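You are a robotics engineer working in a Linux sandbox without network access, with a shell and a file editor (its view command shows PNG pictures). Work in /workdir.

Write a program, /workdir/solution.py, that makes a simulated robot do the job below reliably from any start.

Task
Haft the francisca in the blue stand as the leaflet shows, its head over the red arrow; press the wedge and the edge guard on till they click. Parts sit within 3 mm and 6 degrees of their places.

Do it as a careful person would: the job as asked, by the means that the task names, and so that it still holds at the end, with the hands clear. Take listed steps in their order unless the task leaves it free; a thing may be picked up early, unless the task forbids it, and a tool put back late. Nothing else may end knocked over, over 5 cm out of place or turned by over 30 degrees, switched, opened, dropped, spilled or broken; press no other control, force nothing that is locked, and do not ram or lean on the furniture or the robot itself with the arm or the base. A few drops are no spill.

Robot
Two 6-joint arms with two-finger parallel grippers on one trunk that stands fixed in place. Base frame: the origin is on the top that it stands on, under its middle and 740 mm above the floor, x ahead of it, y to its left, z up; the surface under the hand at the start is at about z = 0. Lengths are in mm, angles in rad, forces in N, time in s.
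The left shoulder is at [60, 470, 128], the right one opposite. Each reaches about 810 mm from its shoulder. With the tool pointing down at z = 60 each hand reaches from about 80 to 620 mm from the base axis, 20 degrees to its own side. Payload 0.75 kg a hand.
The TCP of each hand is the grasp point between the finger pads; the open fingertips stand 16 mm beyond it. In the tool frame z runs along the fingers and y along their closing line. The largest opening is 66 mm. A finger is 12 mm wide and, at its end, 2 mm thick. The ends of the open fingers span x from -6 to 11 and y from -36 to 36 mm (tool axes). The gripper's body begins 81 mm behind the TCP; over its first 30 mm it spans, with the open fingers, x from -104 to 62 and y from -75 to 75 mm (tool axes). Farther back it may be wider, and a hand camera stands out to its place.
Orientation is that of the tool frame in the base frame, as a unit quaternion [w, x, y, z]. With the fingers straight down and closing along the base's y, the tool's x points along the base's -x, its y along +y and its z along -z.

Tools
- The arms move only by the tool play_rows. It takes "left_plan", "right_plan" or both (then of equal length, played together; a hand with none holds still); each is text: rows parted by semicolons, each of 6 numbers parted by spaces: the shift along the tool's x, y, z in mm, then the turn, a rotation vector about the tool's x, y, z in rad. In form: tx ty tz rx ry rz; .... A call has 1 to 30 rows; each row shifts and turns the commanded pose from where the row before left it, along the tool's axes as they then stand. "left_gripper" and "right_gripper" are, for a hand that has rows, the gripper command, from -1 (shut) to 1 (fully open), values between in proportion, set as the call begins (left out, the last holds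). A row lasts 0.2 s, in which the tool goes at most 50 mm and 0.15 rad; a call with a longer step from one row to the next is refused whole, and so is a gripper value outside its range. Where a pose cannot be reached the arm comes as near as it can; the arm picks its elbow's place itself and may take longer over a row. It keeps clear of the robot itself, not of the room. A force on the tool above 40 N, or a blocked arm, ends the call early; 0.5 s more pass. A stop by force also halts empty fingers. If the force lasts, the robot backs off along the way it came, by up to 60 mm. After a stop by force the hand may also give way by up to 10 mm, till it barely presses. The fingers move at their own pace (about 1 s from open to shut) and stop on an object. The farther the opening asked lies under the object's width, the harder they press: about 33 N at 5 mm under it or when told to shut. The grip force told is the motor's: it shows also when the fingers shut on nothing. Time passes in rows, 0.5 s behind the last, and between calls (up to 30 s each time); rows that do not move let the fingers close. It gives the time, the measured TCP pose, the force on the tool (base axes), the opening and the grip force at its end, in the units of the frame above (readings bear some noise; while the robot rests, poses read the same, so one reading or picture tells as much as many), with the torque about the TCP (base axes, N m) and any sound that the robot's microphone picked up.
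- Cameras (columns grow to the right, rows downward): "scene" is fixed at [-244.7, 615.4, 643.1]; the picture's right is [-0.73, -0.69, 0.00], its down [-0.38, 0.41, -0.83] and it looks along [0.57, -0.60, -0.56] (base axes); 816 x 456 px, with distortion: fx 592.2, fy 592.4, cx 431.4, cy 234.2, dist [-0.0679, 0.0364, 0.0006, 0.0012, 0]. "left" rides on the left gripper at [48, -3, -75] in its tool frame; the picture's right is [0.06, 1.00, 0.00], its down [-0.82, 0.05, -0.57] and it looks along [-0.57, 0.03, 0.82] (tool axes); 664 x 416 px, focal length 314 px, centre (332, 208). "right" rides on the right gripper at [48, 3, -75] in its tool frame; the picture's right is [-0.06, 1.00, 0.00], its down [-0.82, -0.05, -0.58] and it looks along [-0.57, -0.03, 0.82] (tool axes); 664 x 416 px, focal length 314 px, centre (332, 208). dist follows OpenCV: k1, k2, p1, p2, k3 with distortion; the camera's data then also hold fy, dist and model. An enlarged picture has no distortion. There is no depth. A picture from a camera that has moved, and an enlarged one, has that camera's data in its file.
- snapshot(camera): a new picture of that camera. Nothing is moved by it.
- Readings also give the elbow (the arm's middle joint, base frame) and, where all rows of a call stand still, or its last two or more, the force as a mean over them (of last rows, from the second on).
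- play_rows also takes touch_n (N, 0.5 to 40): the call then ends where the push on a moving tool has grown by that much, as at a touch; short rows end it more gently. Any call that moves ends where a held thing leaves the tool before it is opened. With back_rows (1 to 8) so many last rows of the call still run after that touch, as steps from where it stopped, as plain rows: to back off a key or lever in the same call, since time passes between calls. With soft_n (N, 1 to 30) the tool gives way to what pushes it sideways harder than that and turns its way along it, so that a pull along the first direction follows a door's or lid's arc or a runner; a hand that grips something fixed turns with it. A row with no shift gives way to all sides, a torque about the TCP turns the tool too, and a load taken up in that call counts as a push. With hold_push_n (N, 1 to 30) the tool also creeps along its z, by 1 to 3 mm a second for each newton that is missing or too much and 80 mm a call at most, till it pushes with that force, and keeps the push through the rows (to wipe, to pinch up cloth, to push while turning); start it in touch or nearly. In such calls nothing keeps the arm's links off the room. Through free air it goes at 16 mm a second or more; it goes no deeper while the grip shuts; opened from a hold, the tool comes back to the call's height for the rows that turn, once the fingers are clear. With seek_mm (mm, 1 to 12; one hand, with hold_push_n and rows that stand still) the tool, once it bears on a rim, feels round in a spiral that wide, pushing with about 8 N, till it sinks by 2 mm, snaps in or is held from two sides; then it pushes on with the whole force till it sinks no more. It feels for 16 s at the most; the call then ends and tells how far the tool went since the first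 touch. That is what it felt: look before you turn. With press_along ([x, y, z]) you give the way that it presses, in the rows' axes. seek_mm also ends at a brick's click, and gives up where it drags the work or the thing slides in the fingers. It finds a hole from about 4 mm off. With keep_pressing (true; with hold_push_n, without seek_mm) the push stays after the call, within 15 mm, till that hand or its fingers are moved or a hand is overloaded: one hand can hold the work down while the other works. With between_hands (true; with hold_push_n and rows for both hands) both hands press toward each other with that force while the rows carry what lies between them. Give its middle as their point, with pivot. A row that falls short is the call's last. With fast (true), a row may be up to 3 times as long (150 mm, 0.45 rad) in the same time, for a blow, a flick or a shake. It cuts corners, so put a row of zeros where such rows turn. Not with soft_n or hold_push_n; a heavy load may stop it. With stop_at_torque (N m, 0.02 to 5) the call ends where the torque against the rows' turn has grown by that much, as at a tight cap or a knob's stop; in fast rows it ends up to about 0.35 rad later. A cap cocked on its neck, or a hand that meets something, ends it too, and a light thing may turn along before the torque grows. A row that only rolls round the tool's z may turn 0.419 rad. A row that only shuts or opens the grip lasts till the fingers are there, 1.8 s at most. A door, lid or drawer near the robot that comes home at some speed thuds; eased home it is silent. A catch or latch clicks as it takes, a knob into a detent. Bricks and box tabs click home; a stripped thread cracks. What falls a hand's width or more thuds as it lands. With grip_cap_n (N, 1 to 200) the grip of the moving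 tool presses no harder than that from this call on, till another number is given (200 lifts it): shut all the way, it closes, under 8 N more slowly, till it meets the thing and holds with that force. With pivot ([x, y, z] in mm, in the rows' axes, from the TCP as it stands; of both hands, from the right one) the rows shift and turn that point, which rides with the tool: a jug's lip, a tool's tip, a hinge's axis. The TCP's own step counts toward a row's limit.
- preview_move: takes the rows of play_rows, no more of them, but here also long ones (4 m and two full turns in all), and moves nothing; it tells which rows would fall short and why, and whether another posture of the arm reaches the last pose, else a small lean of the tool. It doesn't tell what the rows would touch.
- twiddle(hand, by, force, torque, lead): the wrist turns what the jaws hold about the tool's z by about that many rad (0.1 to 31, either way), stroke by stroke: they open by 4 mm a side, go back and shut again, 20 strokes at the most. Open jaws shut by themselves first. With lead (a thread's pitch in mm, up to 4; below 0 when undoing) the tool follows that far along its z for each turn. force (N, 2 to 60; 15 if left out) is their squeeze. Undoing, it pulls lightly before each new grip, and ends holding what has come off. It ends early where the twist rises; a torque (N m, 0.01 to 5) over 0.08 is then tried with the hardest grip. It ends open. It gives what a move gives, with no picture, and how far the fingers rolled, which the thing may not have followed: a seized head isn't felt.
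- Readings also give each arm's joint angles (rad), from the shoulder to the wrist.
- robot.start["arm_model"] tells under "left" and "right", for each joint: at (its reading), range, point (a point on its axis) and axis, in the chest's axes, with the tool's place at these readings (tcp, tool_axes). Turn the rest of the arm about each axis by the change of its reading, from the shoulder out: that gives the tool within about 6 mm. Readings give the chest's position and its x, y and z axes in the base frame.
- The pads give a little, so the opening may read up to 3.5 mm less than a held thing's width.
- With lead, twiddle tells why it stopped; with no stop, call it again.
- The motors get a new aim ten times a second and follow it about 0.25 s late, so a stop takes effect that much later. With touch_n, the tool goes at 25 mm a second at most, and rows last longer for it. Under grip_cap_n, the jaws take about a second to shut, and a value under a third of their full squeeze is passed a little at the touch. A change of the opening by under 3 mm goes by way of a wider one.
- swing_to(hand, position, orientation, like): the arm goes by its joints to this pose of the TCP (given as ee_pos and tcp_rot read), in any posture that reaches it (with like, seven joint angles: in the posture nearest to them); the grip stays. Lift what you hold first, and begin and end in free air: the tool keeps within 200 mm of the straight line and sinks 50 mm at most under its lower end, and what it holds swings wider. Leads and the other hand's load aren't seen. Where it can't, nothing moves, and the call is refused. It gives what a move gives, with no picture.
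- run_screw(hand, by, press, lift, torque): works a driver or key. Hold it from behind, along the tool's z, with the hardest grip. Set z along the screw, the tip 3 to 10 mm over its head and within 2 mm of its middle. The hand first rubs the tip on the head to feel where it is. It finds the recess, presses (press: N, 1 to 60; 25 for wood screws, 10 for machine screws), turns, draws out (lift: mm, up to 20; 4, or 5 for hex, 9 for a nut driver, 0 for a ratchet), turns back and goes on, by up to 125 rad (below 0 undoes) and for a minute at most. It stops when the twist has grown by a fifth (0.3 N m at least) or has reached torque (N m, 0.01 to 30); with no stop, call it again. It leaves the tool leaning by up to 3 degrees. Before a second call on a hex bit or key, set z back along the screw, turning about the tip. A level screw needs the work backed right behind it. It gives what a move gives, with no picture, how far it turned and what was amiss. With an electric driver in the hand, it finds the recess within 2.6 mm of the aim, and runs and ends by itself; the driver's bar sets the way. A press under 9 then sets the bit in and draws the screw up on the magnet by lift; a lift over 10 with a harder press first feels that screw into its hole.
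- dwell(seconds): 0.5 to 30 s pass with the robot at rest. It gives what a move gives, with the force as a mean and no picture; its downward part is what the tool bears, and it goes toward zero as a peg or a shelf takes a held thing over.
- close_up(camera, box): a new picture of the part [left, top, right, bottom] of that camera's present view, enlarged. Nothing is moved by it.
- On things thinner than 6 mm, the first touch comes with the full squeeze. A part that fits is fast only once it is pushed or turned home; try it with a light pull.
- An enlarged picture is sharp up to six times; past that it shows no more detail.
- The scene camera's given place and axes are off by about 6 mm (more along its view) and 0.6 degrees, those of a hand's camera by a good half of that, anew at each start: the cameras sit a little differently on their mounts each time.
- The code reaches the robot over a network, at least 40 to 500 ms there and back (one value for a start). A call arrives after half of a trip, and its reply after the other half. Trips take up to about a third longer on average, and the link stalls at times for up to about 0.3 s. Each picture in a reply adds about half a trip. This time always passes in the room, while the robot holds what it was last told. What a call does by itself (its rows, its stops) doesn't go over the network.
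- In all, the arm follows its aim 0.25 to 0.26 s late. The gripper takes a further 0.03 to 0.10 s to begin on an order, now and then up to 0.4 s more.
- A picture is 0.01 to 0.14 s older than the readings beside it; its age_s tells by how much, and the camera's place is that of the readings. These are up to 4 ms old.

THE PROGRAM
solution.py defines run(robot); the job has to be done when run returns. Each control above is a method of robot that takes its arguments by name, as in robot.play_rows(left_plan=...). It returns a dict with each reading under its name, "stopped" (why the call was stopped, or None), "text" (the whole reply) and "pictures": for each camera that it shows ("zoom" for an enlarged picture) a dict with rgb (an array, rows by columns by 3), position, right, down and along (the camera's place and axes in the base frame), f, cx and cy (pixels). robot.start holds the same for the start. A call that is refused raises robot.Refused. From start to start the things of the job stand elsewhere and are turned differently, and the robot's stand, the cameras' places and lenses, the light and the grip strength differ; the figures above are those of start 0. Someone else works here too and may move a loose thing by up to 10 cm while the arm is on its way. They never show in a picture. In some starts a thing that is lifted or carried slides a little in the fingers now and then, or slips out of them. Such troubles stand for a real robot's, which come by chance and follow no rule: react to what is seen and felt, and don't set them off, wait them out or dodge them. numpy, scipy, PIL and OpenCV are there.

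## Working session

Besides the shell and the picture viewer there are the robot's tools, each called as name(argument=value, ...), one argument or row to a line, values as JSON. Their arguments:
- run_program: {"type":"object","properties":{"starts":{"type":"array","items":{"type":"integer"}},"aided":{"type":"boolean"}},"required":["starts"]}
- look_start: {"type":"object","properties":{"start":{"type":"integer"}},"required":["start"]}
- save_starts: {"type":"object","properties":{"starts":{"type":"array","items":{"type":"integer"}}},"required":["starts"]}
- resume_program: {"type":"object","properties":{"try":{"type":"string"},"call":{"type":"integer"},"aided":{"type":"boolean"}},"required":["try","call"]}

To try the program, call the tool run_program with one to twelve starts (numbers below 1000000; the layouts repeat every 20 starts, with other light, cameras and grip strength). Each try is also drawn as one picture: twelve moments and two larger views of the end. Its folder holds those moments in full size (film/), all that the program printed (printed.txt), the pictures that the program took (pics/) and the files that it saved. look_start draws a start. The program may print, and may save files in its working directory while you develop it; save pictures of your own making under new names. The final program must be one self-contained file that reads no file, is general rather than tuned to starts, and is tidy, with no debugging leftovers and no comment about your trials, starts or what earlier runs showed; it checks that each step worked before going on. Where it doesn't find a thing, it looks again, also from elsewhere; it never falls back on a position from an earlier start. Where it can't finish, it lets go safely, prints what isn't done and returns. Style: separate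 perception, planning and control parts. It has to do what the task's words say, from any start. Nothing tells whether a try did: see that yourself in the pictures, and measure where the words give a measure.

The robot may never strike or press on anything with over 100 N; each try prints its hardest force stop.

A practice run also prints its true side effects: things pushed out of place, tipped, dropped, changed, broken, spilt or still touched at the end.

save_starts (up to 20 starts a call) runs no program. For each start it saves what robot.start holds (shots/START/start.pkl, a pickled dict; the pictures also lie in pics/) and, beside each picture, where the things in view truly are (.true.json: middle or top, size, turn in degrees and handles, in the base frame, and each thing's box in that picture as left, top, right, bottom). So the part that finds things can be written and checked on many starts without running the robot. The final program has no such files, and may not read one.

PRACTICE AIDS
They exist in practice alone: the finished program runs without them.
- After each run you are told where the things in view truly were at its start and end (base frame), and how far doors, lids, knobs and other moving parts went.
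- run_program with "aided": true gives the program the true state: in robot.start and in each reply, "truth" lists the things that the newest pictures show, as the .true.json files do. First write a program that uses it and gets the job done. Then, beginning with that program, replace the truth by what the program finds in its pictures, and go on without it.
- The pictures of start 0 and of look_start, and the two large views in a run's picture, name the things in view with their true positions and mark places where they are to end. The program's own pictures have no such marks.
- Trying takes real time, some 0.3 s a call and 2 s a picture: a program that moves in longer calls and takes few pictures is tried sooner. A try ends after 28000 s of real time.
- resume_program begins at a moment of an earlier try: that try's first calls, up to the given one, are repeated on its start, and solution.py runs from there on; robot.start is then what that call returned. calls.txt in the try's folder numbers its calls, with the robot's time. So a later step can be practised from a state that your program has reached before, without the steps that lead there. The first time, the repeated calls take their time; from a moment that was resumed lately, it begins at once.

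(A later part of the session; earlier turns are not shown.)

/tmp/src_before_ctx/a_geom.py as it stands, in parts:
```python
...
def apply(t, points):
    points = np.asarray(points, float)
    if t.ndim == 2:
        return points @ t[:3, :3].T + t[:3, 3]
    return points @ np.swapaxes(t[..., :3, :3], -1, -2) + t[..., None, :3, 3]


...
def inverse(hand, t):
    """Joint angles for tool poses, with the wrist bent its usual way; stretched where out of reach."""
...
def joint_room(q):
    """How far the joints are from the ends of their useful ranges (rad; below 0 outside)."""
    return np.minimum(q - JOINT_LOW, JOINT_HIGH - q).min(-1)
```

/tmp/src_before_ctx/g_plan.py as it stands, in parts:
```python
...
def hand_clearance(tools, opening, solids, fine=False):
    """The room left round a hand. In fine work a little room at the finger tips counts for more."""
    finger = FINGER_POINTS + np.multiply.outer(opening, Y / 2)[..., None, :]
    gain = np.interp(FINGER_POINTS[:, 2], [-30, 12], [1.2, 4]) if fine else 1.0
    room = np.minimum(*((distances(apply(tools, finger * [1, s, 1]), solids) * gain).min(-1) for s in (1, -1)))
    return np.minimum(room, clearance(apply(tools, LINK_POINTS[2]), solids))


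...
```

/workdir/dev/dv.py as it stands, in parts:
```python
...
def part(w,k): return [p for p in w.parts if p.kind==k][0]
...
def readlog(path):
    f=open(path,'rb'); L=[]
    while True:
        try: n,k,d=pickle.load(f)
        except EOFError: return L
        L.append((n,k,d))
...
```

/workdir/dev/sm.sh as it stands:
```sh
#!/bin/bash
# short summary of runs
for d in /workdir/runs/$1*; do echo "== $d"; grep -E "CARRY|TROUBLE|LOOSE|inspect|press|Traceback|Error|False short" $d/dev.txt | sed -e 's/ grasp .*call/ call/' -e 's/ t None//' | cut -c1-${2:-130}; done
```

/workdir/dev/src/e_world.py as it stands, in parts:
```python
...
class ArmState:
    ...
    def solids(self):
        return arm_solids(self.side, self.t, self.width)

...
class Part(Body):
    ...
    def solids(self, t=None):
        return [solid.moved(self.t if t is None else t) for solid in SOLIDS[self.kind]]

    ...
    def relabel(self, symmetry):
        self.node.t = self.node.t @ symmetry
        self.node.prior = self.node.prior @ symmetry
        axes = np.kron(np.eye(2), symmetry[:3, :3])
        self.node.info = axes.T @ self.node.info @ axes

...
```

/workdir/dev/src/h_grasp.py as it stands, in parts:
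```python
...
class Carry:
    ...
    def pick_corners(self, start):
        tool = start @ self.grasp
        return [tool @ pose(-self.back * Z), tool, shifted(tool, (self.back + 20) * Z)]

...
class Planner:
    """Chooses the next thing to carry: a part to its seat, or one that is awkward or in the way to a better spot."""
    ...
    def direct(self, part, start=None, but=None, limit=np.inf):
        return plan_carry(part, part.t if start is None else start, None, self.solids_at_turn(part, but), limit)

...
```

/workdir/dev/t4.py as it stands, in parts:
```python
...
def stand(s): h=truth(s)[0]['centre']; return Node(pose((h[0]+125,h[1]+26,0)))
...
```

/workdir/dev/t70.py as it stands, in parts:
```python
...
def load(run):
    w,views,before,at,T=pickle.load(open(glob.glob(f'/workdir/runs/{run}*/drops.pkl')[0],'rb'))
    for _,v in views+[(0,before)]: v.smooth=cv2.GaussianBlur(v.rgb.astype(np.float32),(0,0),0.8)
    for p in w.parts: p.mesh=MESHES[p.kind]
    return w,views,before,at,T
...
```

```bash
cd /workdir; ./dev/sm.sh 040_start94 150; sed -n '/FORCED DROP head/,/CARRY wedge/p' runs/040_start94/dev.txt | cut -c1-170 | head -60
```

```text
== /workdir/runs/040_start94
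CARRY haft left cost 0.8 spot None w 30 open 52 back 50 call 48
  press 3 short -1.3 off 2.1 turn 0.8 [-2.8  5.8  8.3] []
  inspect True short 0.0 off 0.5 turn 0.4 twists [-0.]
CARRY ring left cost 3.8 spot None w 37 open 59 back 50 call 81
  press 2 short 2.4 off 1.4 turn 5.1 [-4.3  0.8  9.9] []
  inspect True short -0.1 off 0.8 turn 3.1 twists [ 0.  -2.2]
CARRY grip left cost 0.9 spot None w 30 open 52 back 50 call 130
  press 2 short -0.5 off 1.5 turn 0.6 [1.9 0.3 5.9] []
  inspect True short 0.6 off 0.3 turn 1.9 twists [ 0.3 -2.  -1.9]
CARRY ring right cost 2.2 spot None w 29 open 51 back 50 call 173
  press 2 short 0.1 off 1.5 turn 0.6 [2.2 0.1 6.8] []
  inspect True short -0.0 off 0.5 turn 2.5 twists [ 0.2 -2.1 -1.  -1.3]
CARRY collar right cost 0.6 spot None w 33 open 55 back 50 call 218
  press 2 short -0.2 off 1.5 turn 0.8 [2.3 6.6 8.6] []
  inspect True short -0.7 off 0.5 turn 0.9 twists [-0.4 -2.2 -1.8 -1.4 -0.8]
CARRY head right cost 0.4 spot None w 12 open 34 back 50 call 251
  !! TROUBLE the head was let fall call 266
  !! TROUBLE the head has slipped out of the fingers call 268
CARRY guard right cost 0.0 spot [ 100.  -140.    13.4] w 15 open 37 back 50 call 285
  press 2 short -0.9 off 1.3 turn 0.4 [-1.9  0.6 16.9] ['thud']
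CARRY head right cost 2.5 spot None w 11 open 22 back 50 call 304
  !! TROUBLE the head is not where it was thought to be call 308
CARRY head right cost 3.2 spot None w 11 open 22 back 50 call 319
  press 2 short 0.4 off 3.8 turn 1.1 [-0.7  0.7  5.4] ['thud']
  inspect True short -0.0 off 0.4 turn 1.7 twists [-0.3 -2.2 -1.9 -1.3 -1.  -0.3]
CARRY wedge right cost 1.0 spot None w 20 open 42 back 50 call 354
  !! TROUBLE the wedge was let fall call 370
  !! TROUBLE the wedge has slipped out of the fingers call 372
CARRY wedge left cost 1.6 spot None w 20 open 42 back 50 call 383
  press 3 short -1.1 off 1.7 turn 1.1 [-0.3 -0.5  7.4] ['thud', 'thud', 'snap']
  inspect True short -0.5 off 0.2 turn 0.4 twists [ 0.1 -2.2 -1.9 -1.3 -0.6 -0.2 -0.2]
CARRY guard right cost 0.0 spot None w 15 open 37 back 50 call 417
  press 3 short -6.1 off 4.0 turn 0.7 [-5.6 -4.8  1.1] ['thud', 'thud', 'snap', 'snap']
  inspect True short 0.9 off 0.2 turn 1.6 twists [ 0.8 -2.2 -1.9 -1.3 -0.8  3.4  0.6 -0. ]
  inspect True short 1.0 off 0.5 turn 1.6 twists [ 0.2 -2.2 -1.9 -1.3 -0.8  1.8  0.2  0. ]
  FORCED DROP head [ 430.8 -225.6  173.5]
  !! TROUBLE the head was let fall call 266
  !! TROUBLE the head has slipped out of the fingers call 268
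STATE 7 call 270
  travel right [ 228. -401.  331.] err 2.8 call 271
  travel right [ 423. -349.  189.] err 0.6 call 274
  locate right True [ 0.4  0.   0.5 -0.2 -0.   0. ]
  identify 4 [414. -28.   6.] 2 False
  identify 4 [ 426. -264.   61.] 2 False
  travel right [ 229. -400.  330.] err 0.6 call 278
  travel left [490. 141. 180.] err 0.5 call 279
  locate left True [-0.4  0.1 -0.4 -0.   0.   0. ]
  identify 4 [415. -93.  46.] 2 False
  travel left [230. 401. 330.] err 0.9 call 282
  travel right [ 319. -351.  298.] err 2.0 call 283
  locate right True [ 0.2  0.   0.7 -0.  -0.2 -0. ]
  identify 4 [ 429. -265.   61.] 3 True
 found 
    guard [ 372.8 -194.8   13.4] E[-1.2 -2.8 -0.5] y-0 t0/0 stand [364.9 -22.4   0. ] call 285
CARRY guard right cost 0.0 spot [ 100.  -140.    13.4] w 15 open 37 back 50 grasp [2.1 0.  8.5] call 285 t None
  travel right [ 366. -193.   71.] err 1.1 call 287
   fit 38 guard [0.86] E[-0.1 -2.5 -0.5] y-0 t0/0 L 1.19 arm 0.4/0.1
   fit 39 guard [0.83] E[ 0.9 -2.7 -0.6] y-0 t0/0 L 1.16 arm 0.3/0.1
  take [ 0.3 -0.7  0.9  0.1  0.1  0. ] width 13.7
   hold 40 1.14 [ 0.4 -1.   0.3 -0.1  0.1  0. ] 13.7 E[ 1.8 -3.  -0.9] y0 t1/0
  travel right [ 103. -139.   61.] err 1.3 call 296
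   hold 41 1.14 [-0.1  0.   0.1  0.1 -0.1  0. ] 13.7 E[ 1.9 -1.9 -1.6] y-0 t0/1
  press 2 short -0.9 off 1.3 turn 0.4 [-1.9  0.6 16.9] ['thud']
   fit 42 guard [0.91] E[ 0.  -0.3 -0.8] y-1 t0/0 L 1.23 arm 1.3/0.2
STATE 8 call 304
CARRY head right cost 2.5 spot None w 11 open 22 back 50 grasp [60.7  0.  35.4] call 304 t None
  travel right [ 445. -325.   99.] err 25.7 call 307
   fit 43 head [0.25] E[ 3.1 -2.7 -1.8] y-84 t11/90 L 0.13 arm 0.6/0.2
  !! TROUBLE the head is not where it was thought to be call 308
STATE 9 call 308
  travel right [ 231. -400.  331.] err 1.5 call 309
  travel right [ 423. -342.  184.] err 1.7 call 312
  locate right True [ 0.1 -0.3  0.4 -0.2 -0.   0.1]
  identify 4 [416. -37.   6.] 2 False
  identify 4 [ 426. -258.   56.] 2 False
  travel right [ 332. -175.  179.] err 1.9 call 317
  locate right True [-0.1  0.   0.5  0.1 -0.  -0. ]
  identify 4 [ 428. -263.   61.] 3 True
 found 
    guard [  98.  -137.3   13.2] E[ 0.  -0.3 -0.8] y-1 t0/0 stand [364.9 -22.4   0. ] call 319
CARRY head right cost 3.2 spot None w 11 open 22 back 50 grasp [64.1  0.  31.2] call 319 t None
  travel right [ 436. -327.   80.] err 2.4 call 322
   fit 44 head [0.59] E[-1.1 -5.6  4.7] y1 t5/89 L 0.73 arm 1.8/0.2
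   fit 45 head [0.53] E[-0.  -5.3  8.5] y3 t9/89 L 0.66 arm 0.6/0.1
  take [-0.3 -0.9  0.3  0.3 -0.1  0.3] width 13.3
   hold 46 0.93 [-5.9 -1.3  1.9 -2.5  7.6 -1. ] 13.3 E[-1.4 -4.2  3.8] y28 t2/89
  travel right [364. -90. 342.] err 4.2 call 334
  travel left [265. -26. 303.] err 2.3 call 335
  locate left False [ 0.  0. -0.  0. -0.  0.]
   hold  0.72 [  3.    0.4 -10.4   0.9  -7.6   0.3] 13.1 E[-2.  -2.5 -0. ] y-10 t8/83
   fit 47 head [0.65 0.53 0.54] E[-0.9 -2.4 -0.2] y-10 t7/83 haft [0.   0.56 0.66] E[-0.3 -2.1  0.3] y-0 t0/0 L 0.70 arm 0.4/0.3 1.1/0.2
   blind None [(171, 10), (181, 146), (314, 144)]
  measure gate 50.7 short 56.3 off 2.6 turn 7.2 lean 0
   hold  0.7 [ 0.3  0.1 -0.2  0.3 -0.3  0.1] 13.1 E[-1.6 -2.3  0.4] y-50 t1/90
   fit 48 head [0.62 0.47 0.54] E[-0.5 -2.   0.2] y-50 t0/90 haft [0.   0.58 0.58] E[ 0.2 -2.   0.1] y-0 t0/0 L 0.69 arm 0.3/0.1 1.1/0.2
```

```bash
cd /workdir; ./dev/sm.sh 040_start91 150;  sed -n '/FORCED DROP haft/,$p' runs/040_start91/dev.txt | cut -c1-170 | head -50
```

```text
== /workdir/runs/040_start91
  !! TROUBLE the right arm finds no clear way call 34
CARRY grip left cost 0.6 spot [ 60. 160.  45.] w 37 open 59 back 50 call 43
  press 2 short 0.6 off 1.7 turn 0.2 [ 2.9 -1.2 14.3] []
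CARRY haft left cost 0.8 spot None w 30 open 52 back 50 call 65
  !! TROUBLE the haft was let fall call 79
  !! TROUBLE the haft has slipped out of the fingers call 81
CARRY haft left cost 4.5 spot None w 30 open 41 back 50 call 92
CARRY ring left cost 2.2 spot [  60. -140.    7.] w 29 open 51 back 50 call 95
  press 2 short 1.0 off 2.7 turn 0.7 [0.7 1.9 7.9] []
CARRY grip left cost 0.0 spot [ 40. 160.  45.] w 30 open 52 back 50 call 117
CARRY grip left cost 0.0 spot [ 40. 160.  45.] w 30 open 52 back 50 call 120
  press 2 short -0.6 off 0.9 turn 0.3 [-2.8 -0.2 12.9] []
CARRY ring right cost 3.4 spot [ 480. -360.    7.] w 29 open 51 back 50 call 141
  press 2 short 0.9 off 1.0 turn 0.4 [-3.7 -0.9  8.1] []
  !! TROUBLE no hand can take the haft from where it lies call 165
CARRY collar right cost 0.2 spot [ 400. -420.   14.] w 25 open 47 back 50 call 171
  press 2 short -1.0 off 1.8 turn 0.3 [-2.7  1.  12.8] []
  !! TROUBLE no hand can take the haft from where it lies call 195
  !! TROUBLE no hand can take the haft from where it lies call 202
CARRY haft left cost 5.3 spot None w 30 open 41 back 50 call 207
  !! TROUBLE no hand can take the haft from where it lies call 210
  FORCED DROP haft [190.2 215.7  99.3]
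  !! TROUBLE the haft was let fall call 79
  !! TROUBLE the haft has slipped out of the fingers call 81
STATE 3 call 83
  travel left [229. 399. 330.] err 1.0 call 84
  travel left [250. 349. 300.] err 0.8 call 87
  locate left True [-0.3  0.2  0.8 -0.  -0.  -0. ]
  travel left [367.  82. 167.] err 2.0 call 89
  locate left True [-0.5  0.6 -0.3  0.   0.1 -0.1]
  travel left [ 40. 209. 299.] err 1.5 call 91
  locate left True [ 0.4  0.1  0.1 -0.  -0.1 -0. ]
 found 
    ring [379.3 275.4  19.5] E[-2.7 -0.6  2.5] y0 t1/0 
    grip [ 60.5 159.5  45.1] E[-1.5 -0.5  0.1] y-0 t0/0 
    ring [477.   68.3   7. ] E[-4.   2.3  0. ] y-0 t0/0 
    collar [399.9 -66.2  14. ] E[ 0.9 -0.2  0. ] y0 t0/0 
    guard [89.1 -0.6 13.4] E[ 0.1 -1.6 -0.5] y0 t0/0 stand [314.3  79.9  -0. ] call 92
CARRY haft left cost 4.5 spot None w 30 open 41 back 50 grasp [ -1.1  -3.9 125.6] call 92 t None
  travel left [246.  76.  64.] err 2.1 call 94
   fit 10 haft [0.56] E[ -0.9 -11.1 -14.5] y-2 t87/91 L 0.87 arm 0.5/0.1
STATE 4 call 95
CARRY ring left cost 2.2 spot [  60. -140.    7.] w 29 open 51 back 50 grasp [ 6.2 -0.  10.6] call 95 t None
  travel left [381. 276.  89.] err 1.5 call 97
   fit 11 ring [0.78] E[-1.2 -0.2  2.5] y-1 t1/0 L 1.09 arm 0.5/0.2
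  travel left [358. 265.  78.] err 1.4 call 99
   fit 12 ring [0.81] E[-1.4 -0.   2.4] y-1 t1/0 L 1.13 arm 0.8/0.3
   fit 13 ring [0.79] E[-1.2 -0.2  2. ] y-0 t0/0 L 1.11 arm 0.5/0.2
  take [-0.4  0.4  0.4 -0.2 -0.1 -0.2] width 28.9
   hold 14 0.76 [ 0.7  1.  -3.2  0.5  3.  -0.7] 28.9 E[-2.6 -0.2 -1.1] y-2 t3/0
  travel left [  62. -137.   59.] err 2.1 call 109
   hold 15 1.01 [-1.2 -0.4  2.3 -0.4 -5.2  0.4] 28.9 E[ 0.3 -0.8  1. ] y-1 t5/3
  press 2 short 1.0 off 2.7 turn 0.7 [0.7 1.9 7.9] []
   fit 16 ring [0.84] E[ 0.2 -0.2  0.6] y-1 t0/0 L 1.16 arm 0.9/0.1
STATE 5 call 117
CARRY grip left cost 0.0 spot [ 40. 160.  45.] w 30 open 52 back 50 grasp [ 2.1 -0.   4.1] call 117 t None
  travel left [ 61. 162. 152.] err 0.4 call 119
   fit 17 grip [0.77] E[-1.5 -0.3  0.1] y-1 t0/0 L 0.98 arm 0.4/0.1
STATE 6 call 120
CARRY grip left cost 0.0 spot [ 40. 160.  45.] w 30 open 52 back 50 grasp [ 2.1 -0.   4.1] call 120 t None
  travel left [ 76. 160.  96.] err 1.9 call 123
   fit 18 grip [0.85] E[-1.7  0.2  0. ] y-1 t0/0 L 1.10 arm 0.3/0.1
   fit 19 grip [0.8] E[-1.4  0.3  0.1] y-0 t0/0 L 1.08 arm 0.2/0.1
  take [-0.2 -0.4  1.8  0.3 -0.1 -0.2] width 29.0
   hold 20 1.0 [-0.6 -0.2 -0.1  0.2 -0.2 -0. ] 29.0 E[-1.2 -0.4  0.3] y-1 t0/0
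  travel left [ 44. 159.  87.] err 1.4 call 133
   hold 21 0.96 [-0.2  0.  -0.  -0.   0.2 -0.1] 29.0 E[-0.6 -0.8  0.2] y-0 t0/0
  press 2 short -0.6 off 0.9 turn 0.3 [-2.8 -0.2 12.9] []
   fit 22 grip [0.87] E[-1.4 -1.2 -0.4] y1 t0/0 L 1.16 arm 1.2/0.2
STATE 7 call 141
CARRY ring right cost 3.4 spot [ 480. -360.    7.] w 29 open 51 back 50 grasp [ 8.1 -0.   7.7] call 141 t None
```

View /workdir/runs/040_start91/film.png

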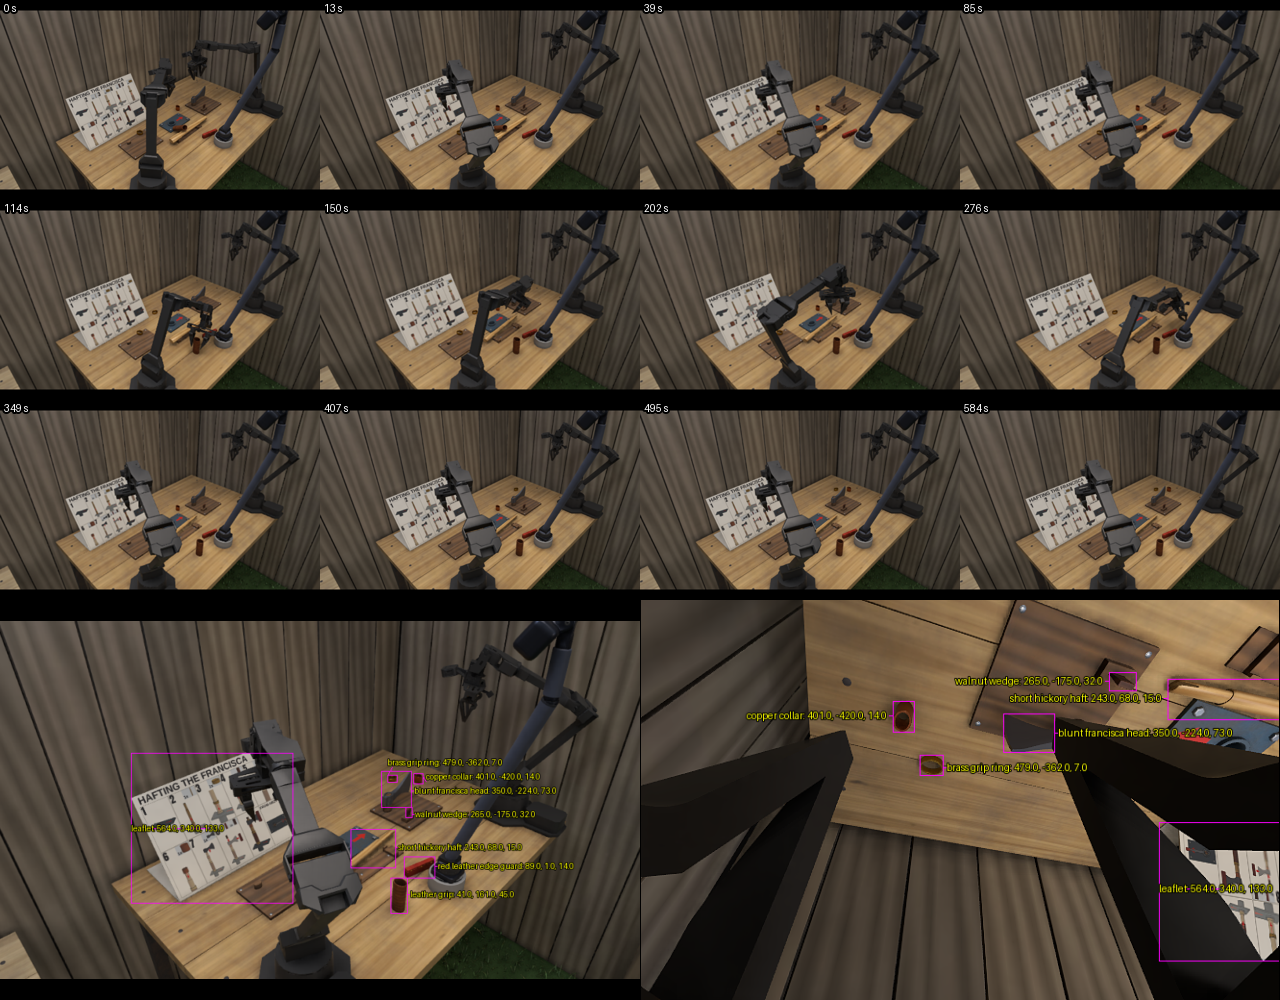

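```bash
cd /workdir/dev; cat ov.py | head -20; cat > t80.py <<'EOF'
from dv import *
run=sys.argv[1]
for f in sorted(glob.glob(f'/workdir/runs/{run}/state*.pkl')):
    k,n,w,*_=pickle.load(open(f,'rb'))
    p=part(w,sys.argv[2]); print(k,n,p.known,'mid',apply(p.t,p.mesh.middle).round(1),'z',p.t[:3,2].round(3),'x',p.t[:3,0].round(2),'ends',apply(p.t,np.outer([0,p.mesh.high[2]],Z)).round(0).tolist())
print(w.stand.t[:3,3])
EOF
python t80.py 040_start91 haft; sed -n '/TROUBLE no hand/,$p' ../runs/040_start91/dev.txt | grep -E "haft|CARRY" | cut -c1-150; python ov.py 040_start91 10
```

```text
import sys,glob,cv2,numpy as np
run=glob.glob('/workdir/runs/%s*'%sys.argv[1])[0]
ims=[cv2.imread(glob.glob(run+'/o%03d_*.jpg'%int(k))[0]) for k in sys.argv[2:]]
for k,i in zip(sys.argv[2:],ims): cv2.putText(i,k,(5,20),0,0.7,(0,255,255),2)
W=1400; rows=[]; cur=[]
for i in ims:
    if i.shape[1]>W: i=cv2.resize(i,None,fx=W/i.shape[1],fy=W/i.shape[1],interpolation=cv2.INTER_AREA)
    if sum(c.shape[1] for c in cur)+i.shape[1]>W: rows.append(cur); cur=[]
    cur.append(i)
rows.append(cur)
out=[]
for r in rows:
    h=max(i.shape[0] for i in r); x=np.hstack([np.pad(i,((0,h-i.shape[0]),(0,0),(0,0))) for i in r]); out.append(np.pad(x,((0,0),(0,W-x.shape[1]),(0,0))))
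cv2.imwrite('/workdir/pics/a.png',np.vstack(out))
1 3 False mid [  0.   0. 156.] z [0. 0. 1.] x [1. 0. 0.] ends [[0.0, 0.0, 0.0], [0.0, 0.0, 312.0]]
2 65 True mid [194.4  53.5  25. ] z [ 0. -1.  0.] x [0.98 0.   0.21] ends [[194.0, 210.0, 25.0], [195.0, -102.0, 25.0]]
3 83 False mid [216.6  63.3 111.3] z [ 0.17 -0.98  0.06] x [-0.91 -0.19 -0.38] ends [[189.0, 217.0, 101.0], [244.0, -90.0, 121.0]]
4 95 True mid [242.1  56.9   0.5] z [ 0.09 -0.99 -0.06] x [-0.87 -0.05 -0.49] ends [[228.0, 212.0, 9.0], [257.0, -98.0, -8.0]]
5 117 True mid [242.1  56.9   0.5] z [ 0.09 -0.99 -0.06] x [-0.87 -0.05 -0.49] ends [[228.0, 212.0, 9.0], [257.0, -98.0, -8.0]]
6 120 True mid [242.1  56.9   0.5] z [ 0.09 -0.99 -0.06] x [-0.87 -0.05 -0.49] ends [[228.0, 212.0, 9.0], [257.0, -98.0, -8.0]]
7 141 True mid [242.1  56.9   0.5] z [ 0.09 -0.99 -0.06] x [-0.87 -0.05 -0.49] ends [[228.0, 212.0, 9.0], [257.0, -98.0, -8.0]]
8 165 True mid [242.1  56.9   0.5] z [ 0.09 -0.99 -0.06] x [-0.87 -0.05 -0.49] ends [[228.0, 212.0, 9.0], [257.0, -98.0, -8.0]]
9 165 False mid [242.1  56.9   0.5] z [ 0.09 -0.99 -0.06] x [-0.87 -0.05 -0.49] ends [[228.0, 212.0, 9.0], [257.0, -98.0, -8.0]]
10 195 True mid [233.6  72.6 -11.3] z [-0.1   0.99  0.01] x [0.74 0.06 0.67] ends [[248.0, -83.0, -14.0], [219.0, 228.0, -9.0]]
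11 195 False mid [233.6  72.6 -11.3] z [-0.1   0.99  0.01] x [0.74 0.06 0.67] ends [[248.0, -83.0, -14.0], [219.0, 228.0, -9.0]]
12 202 False mid [234.   66.6   8.5] z [ 0.13 -0.99  0.02] x [ 0.99  0.13 -0.01] ends [[214.0, 221.0, 6.0], [254.0, -88.0, 11.0]]
13 210 True mid [244.5  62.7  -1. ] z [ 0.1  -0.99 -0.11] x [-0.77 -0.01 -0.64] ends [[229.0, 217.0, 16.0], [260.0, -92.0, -18.0]]
[314.29  79.88  -0.  ]
  !! TROUBLE no hand can take the haft from where it lies call 165
CARRY collar right cost 0.2 spot [ 400. -420.   14.] w 25 open 47 back 50 grasp [ 2.4 -0.   9.5] call 171 t None
  !! TROUBLE no hand can take the haft from where it lies call 195
  !! TROUBLE no hand can take the haft from where it lies call 202
CARRY haft left cost 5.3 spot None w 30 open 41 back 50 grasp [ -0.8  -2.9 156.3] call 207 t None
   fit 35 haft [0.61] E[  1.5  -5.3 -16. ] y-5 t84/91 L 0.93 arm 0.2/0.1
  !! TROUBLE no hand can take the haft from where it lies call 210
```

View /workdir/pics/a.png

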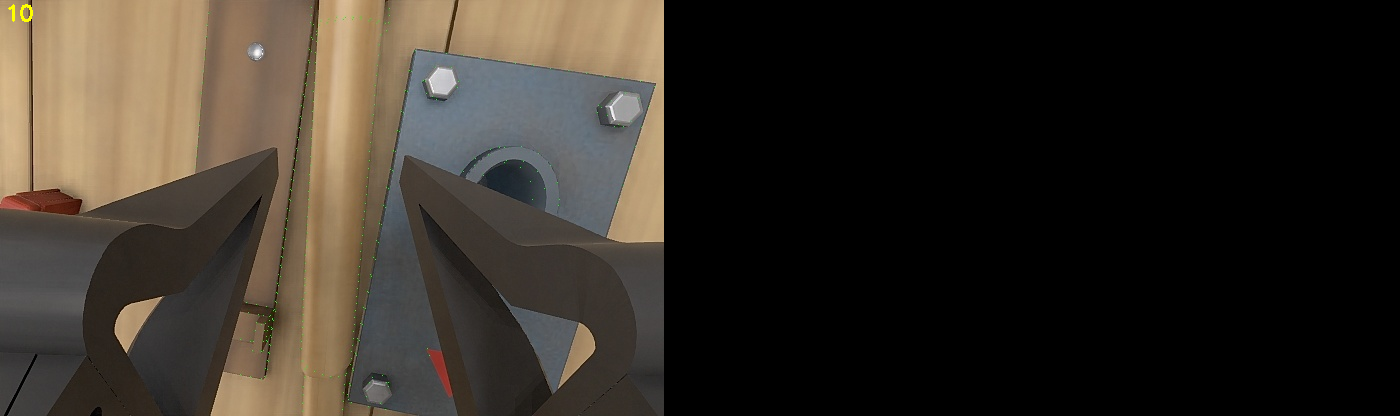

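```bash
cd /workdir/dev; python t80.py 040_start94 head | sed -n '6,10p'; python ov.py 040_start94 43 44 45 46; grep -n "def distances" -A22 src/g_plan.py; grep -n "def expect" -A12 src/*.py; grep -n "PART_POINTS =" src/*.py
```

```text
6 251 True mid [ 398.1 -326.8   73.5] z [ 0. -0.  1.] x [-0.01 -1.   -0.  ] ends [[398.0, -278.0, 34.0], [398.0, -278.0, 115.0]]
7 270 False mid [ 431.8 -269.5  220.5] z [-0.01 -0.01  1.  ] x [ 0.01 -1.   -0.01] ends [[432.0, -220.0, 182.0], [431.0, -221.0, 262.0]]
8 304 True mid [ 433.2 -275.    50. ] z [0.   0.02 1.  ] x [ 0.02 -1.    0.02] ends [[432.0, -227.0, 10.0], [432.0, -225.0, 90.0]]
9 308 False mid [ 432.1 -275.7   49.2] z [-0.18 -0.04  0.98] x [ 0.16 -0.99 -0.01] ends [[432.0, -225.0, 12.0], [417.0, -229.0, 90.0]]
10 354 True mid [364.  -76.7 257.1] z [-0.01 -0.04  1.  ] x [-0.02 -1.   -0.04] ends [[365.0, -26.0, 220.0], [364.0, -29.0, 300.0]]
25:def distances(points, solids, far=FAR):
26-    """Each point's least distance from the solids, up to far."""
27-    flat = points.reshape(-1, 3)
28-    least = np.full(len(flat), far)
29-    columns, low, high = np.ascontiguousarray(flat.T), flat.min(0), flat.max(0)
30-    for solid in solids:
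31-        reach = np.abs(solid.t[:3, :3]) @ solid.half + far
32-        a, b = solid.t[:3, 3] - reach, solid.t[:3, 3] + reach
33-        if (a < high).all() and (b > low).all():
34-            near = np.nonzero((columns[2] < b[2]) & (columns[1] > a[1]) & (columns[1] < b[1])
35-                              & (columns[0] > a[0]) & (columns[0] < b[0]) & (columns[2] > a[2]))[0]
36-            least[near] = np.minimum(least[near], solid.distance(flat[near]))
37-    return least.reshape(points.shape[:-1])
38-
39-
40-def clearance(points, solids, far=FAR):
41-    return distances(points, solids, far).min(-1)
42-
43-
44-def hand_clearance(tools, opening, solids, fine=False):
45-    """The room left round a hand. In fine work a little room at the finger tips counts for more."""
46-    finger = FINGER_POINTS + np.multiply.outer(opening, Y / 2)[..., None, :]
47-    gain = np.interp(FINGER_POINTS[:, 2], [-30, 12], [1.2, 4]) if fine else 1.0
src/d_fit.py:14:    def expect(self, t, mm, deg, pivot=None):
src/d_fit.py-15-        """Sets the prior, with its spreads along and about the axes of the node before it, at a pivot."""
src/d_fit.py-16-        axes = np.kron(np.eye(2), t[:3, :3])
src/d_fit.py-17-        if pivot is not None:
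src/d_fit.py-18-            axes[:3, 3:] = cross(t[:3, :3].T, pivot - t[:3, 3]).T
src/d_fit.py-19-        self.prior = t.copy()
src/d_fit.py-20-        self.info = axes.T @ np.diag(1 / np.r_[np.ones(3) * mm, np.ones(3) * deg * DEG] ** 2) @ axes
src/d_fit.py-21-
src/d_fit.py-22-
src/d_fit.py-23-def chain_pose(chain):
src/d_fit.py-24-    t = np.eye(4)
src/d_fit.py-25-    for node in chain:
src/d_fit.py-26-        t = t @ node.t
src/g_plan.py:21:PART_POINTS = {kind: np.vstack([solid.surface(10) for solid in solids]) for kind, solids in SOLIDS.items()}
```

View /workdir/pics/a.png

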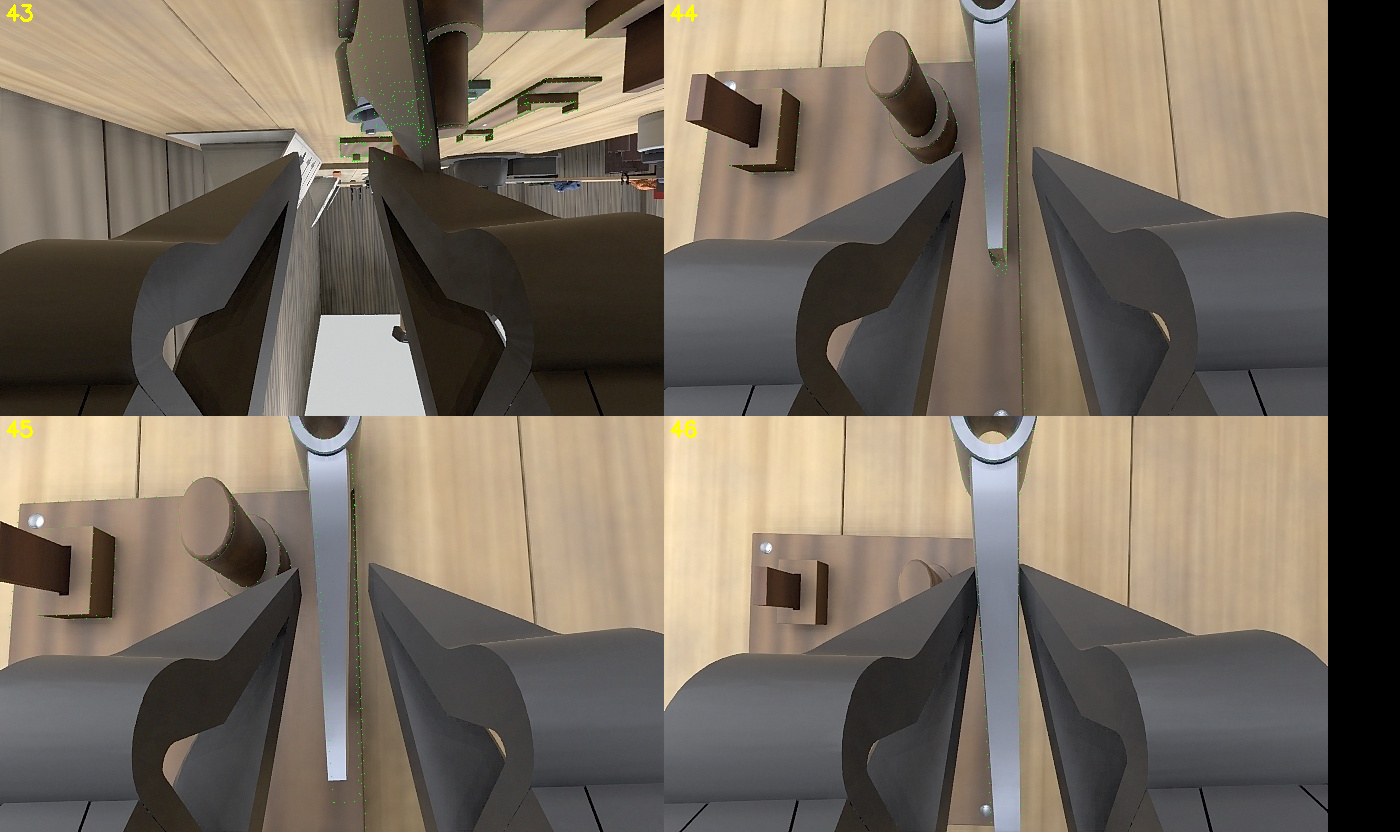

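```bash
cd /workdir/dev; cat > t81.py <<'EOF'
from dv import *
L=readlog(f'/workdir/runs/{sys.argv[1]}/log.pkl')
for i in range(int(sys.argv[2]),int(sys.argv[3])+1):
    n,k,d=L[i]; s='left' if any('left' in str(x) for x in list(k)+[k.get('hand',''),k.get('camera','')]) else 'right'
    print(i,n,{a:(b if not isinstance(b,str) else b.count(';')+1) for a,b in k.items() if a not in('orientation','like','position')},d.get('stopped'),*[np.round(d[s+x],2) for x in('_ee_pos','_force','_joint angles','_gripper_width') if s+x in d]); 
    if len(sys.argv)>4: print(d['text'][:600])
EOF
python t81.py 040_start94 304 309; python - <<'EOF'
from dv import *
k,n,w,*_=pickle.load(open('/workdir/runs/040_start94/state08.pkl','rb'))
p=part(w,'head'); c=Planner(w).direct(p); print(c.side,c.cost,c.back,c.opening)
p.relabel(c.symmetry)
for t in c.pick_corners(p.t): print(t.round(2)[:3], inverse(c.side,t).round(2), joint_room(inverse(c.side,t)), hand_clearance(t[None],np.array([c.opening]),p.solids()))
EOF
sed -n 1,24p src/g_plan.py; sed -n 44,150p src/g_plan.py
```

```text
304 snapshot {'camera': 1} None
305 play_rows {'right_plan': 1, 'right_gripper': -0.33466666666666667} None [  97.8 -138.1   69.4] [ 1.1  0.9 -4.9] [ 1.57  0.06  0.    2.07 -0.22  1.02  1.62] 22.2
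306 play_rows {'right_plan': 30} None [ 546.2 -307.6  428.1] [2.5 1.4 3.3] [-0.01  0.06  0.    1.49  1.56  1.01 -1.98] 22.2
307 play_rows {'right_plan': 13} None [ 444.2 -320.2   96.3] [ 4.7  0.  24.8] [-0.04  0.33  0.    1.91  1.06  1.27 -2.24] 22.1
308 snapshot {'camera': 1} None
309 play_rows {'right_plan': 19} None [ 234.7 -401.9  330.7] [ 2.3 -0.9 -3.9] [ 0.4  -0.6   0.    1.76 -0.03  1.82  0.01] 21.7
right 2.483906162528119 50.0 21.956
[[   0.01   -1.     -0.02  434.26]
 [  -0.57   -0.02    0.82 -327.49]
 [  -0.82    0.     -0.57   75.33]] [-0.06  0.34  1.97  1.05  1.22 -2.24] 0.6141929939196276 [5.98]
[[   0.01   -1.     -0.02  433.42]
 [  -0.57   -0.02    0.82 -286.56]
 [  -0.82    0.     -0.57   46.63]] [ 0.05  0.4   1.99  1.14  1.12 -2.28] 0.5711873746178742 [3.98]
[[   0.01   -1.     -0.02  433.42]
 [  -0.57   -0.02    0.82 -286.56]
 [  -0.82    0.     -0.57  116.63]] [ 0.05  0.25  1.94  1.06  1.21 -2.08] 0.7718342938968177 [23.7]


# ======================================================================================
# Planning
# ======================================================================================

def finger_points():
    """Points on the finger at +y, as it stands when shut."""
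    sections = [(16, -1, 8.8, 0, 1.3), (-34, -16, 19.3, 3.4, 21.7), (-49, -26, 32, 2.5, 26), (-81, -22, 25, 2.5, 26)]
    z, *limits = np.array(sections[::-1]).T
    points = []
    for at in (16, 12, 8, 3, -2, -8, -14, -21, -28, -35, -42, -49, -59, -70):
        x0, x1, y0, y1 = (np.interp(at, z, limit) for limit in limits)
        points += [(x, y, at) for x in np.linspace(x0, x1, 3 if at > -25 else 4) for y in (y0, y1)]
    return np.array(points)


FINGER_POINTS = finger_points()
LINK_POINTS = [np.vstack([solid.surface(spacing) for solid in solids])
               for solids, spacing in ((UPPER_ARM_SOLIDS[1:], 45), (FOREARM_SOLIDS, 40), (GRIPPER_SOLIDS, 19))]
PART_POINTS = {kind: np.vstack([solid.surface(10) for solid in solids]) for kind, solids in SOLIDS.items()}
FAR = 30.0


def hand_clearance(tools, opening, solids, fine=False):
    """The room left round a hand. In fine work a little room at the finger tips counts for more."""
    finger = FINGER_POINTS + np.multiply.outer(opening, Y / 2)[..., None, :]
    gain = np.interp(FINGER_POINTS[:, 2], [-30, 12], [1.2, 4]) if fine else 1.0
    room = np.minimum(*((distances(apply(tools, finger * [1, s, 1]), solids) * gain).min(-1) for s in (1, -1)))
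    return np.minimum(room, clearance(apply(tools, LINK_POINTS[2]), solids))


def arm_clearance(side, q, opening, solids, load=None, fine=False):
    """The room left round a whole arm, with the points of its load (tool axes), in these postures."""
    upper, fore, tool = arm_frames(side, q)
    links = np.concatenate([apply(upper, LINK_POINTS[0]), apply(fore, LINK_POINTS[1])], -2)
    room = np.minimum(hand_clearance(tool, opening, solids, fine), clearance(links, solids, FAR + 5) - 5)
    front = LINK_POINTS[2][LINK_POINTS[2][:, 2] > -150]
    if load is not None:
        room = np.minimum(room, clearance(apply(tool, load), solids))
        front = np.vstack([front, load[::4]])
    own = np.minimum(clearance(apply(inv(fore) @ tool, front), FOREARM_SOLIDS[:2]) * 3,
                     clearance(apply(inv(upper) @ tool, front), UPPER_ARM_SOLIDS))
    return np.where(joint_room(q) < 0, -FAR, np.minimum(room, own))


def line(a, b, spacing=10.0):
    """Poses on the straight way from a to b, both included."""
    turn = log_rot(a[:3, :3].T @ b[:3, :3])
    count = int(max(np.linalg.norm(b[:3, 3] - a[:3, 3]), 200 * np.linalg.norm(turn)) / spacing) + 2
    return np.array([pose(a[:3, 3] + s * (b[:3, 3] - a[:3, 3]), a[:3, :3] @ exp_rot(s * turn))
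                     for s in np.linspace(0, 1, count)])


def joint_line(a, b, spacing=0.05):
    return np.linspace(a, b, int(np.abs((b - a) * [1, 1, 0.8, 0.5, 0.5, 0.4]).max() / spacing) + 2)


def smooth(q):
    """Whether the joints follow a row of near poses without a leap or a limit."""
    return joint_room(q).min() >= 0 and np.abs(np.diff(q, axis=0)).max(initial=0) < 0.22


class Router:
    """Finds a way of one arm, in its joints, that keeps clear of the solids."""

    MARGIN = 27.0
    SHIFTS = np.array([np.outer(np.arange(0, 161, 10), unit(d)) for d in itertools.product((-1, 0, 1), repeat=3) if any(d)])

    def __init__(self, side, opening, solids, load=None):
        self.room = functools.partial(arm_clearance, side, opening=opening, solids=solids, load=load)
        self.side, self.random = side, np.random.default_rng(0)

    def free(self, a, b):
        """Whether a leg keeps the margin, which shrinks to the room that there is at the way's ends."""
        q = joint_line(a, b)
        need = np.min([room - 1 + 60 * np.abs(q - end).max(1) for end, room in self.ends], 0)
        return bool((self.room(q) >= np.minimum(need, self.margin)).all())

    def route(self, start, goal):
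        start = np.clip(start, JOINT_LOW, JOINT_HIGH)
        for self.margin, legs in ((self.MARGIN, 0), (16.0, 0), (16.0, 3)):
            out, into = self.way_out(start, legs), self.way_out(goal, legs)[::-1]
            a, b = out[-1], into[0]
            self.ends = list(zip((a, b), self.room(np.array([a, b]))))
            corners = [a, b] if self.free(a, b) else self.search(a, b)
            if corners:
                corners = out[:-1] + self.shorten(corners) + into[1:]
                return np.vstack([joint_line(a, b) for a, b in zip(corners, corners[1:])])
        return None

    def way_out(self, q, legs):
        """Postures that lead from a tight spot to more room, in straight legs that lose hardly any."""
        path = [q]
        for _ in range(legs):
            ways = inverse(self.side, shifted(forward(self.side, path[-1]), self.SHIFTS))
            rooms = self.room(ways.reshape(-1, 6)).reshape(ways.shape[:2])
            able = np.minimum.accumulate(rooms, 1) > rooms[:, :1] - 1.5
            able &= np.maximum.accumulate(np.abs(np.diff(ways, axis=1, prepend=ways[:, :1])).max(2), 1) < 0.22
            merit = np.where(able, np.minimum(rooms, self.MARGIN), -np.inf) - 0.05 * np.arange(rooms.shape[1])
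            k, steps = np.unravel_index(merit.argmax(), merit.shape)
            path += list(ways[k, 1:steps + 1])
        return path

    def search(self, start, goal):
        """Grows a tree from either end, at first by lifting and backing the hand, till they meet."""
        trees = [[[start]], [[goal]]]
        hints = [(k, inverse(self.side, shifted(t, up * Z - back * t[:3, 2])))
                 for up, back in ((90, 0), (40, 70), (180, 40), (0, 120), (260, 0))
                 for k, t in enumerate(forward(self.side, np.array([start, goal])))]
        for n in range(400):
            k, q = hints[n] if n < len(hints) else (n % 2, None)
            branch = trees[k][0]
            if q is None:
                branch = trees[k][self.random.integers(len(trees[k]))]
                q = branch[-1] + self.random.normal(size=6) * [0.35, 0.3, 0.35, 0.7, 0.5, 0.7]
            q = np.clip(q, JOINT_LOW, JOINT_HIGH)
            if self.room(q[None])[0] < self.margin or not self.free(branch[-1], q):
                continue
            trees[k].append(branch + [q])
            for other in sorted(trees[1 - k], key=lambda path: np.abs(path[-1] - q).sum())[:3]:
                if self.free(q, other[-1]):
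                    return (trees[k][-1] + other[::-1])[::1 - 2 * k]
        return None

    def shorten(self, corners):
        kept, i = [corners[0]], 0
        while i < len(corners) - 1:
            i = next(j for j in range(len(corners) - 1, i, -1) if j == i + 1 or self.free(corners[i], corners[j]))
            kept.append(corners[i])
        return kept
```

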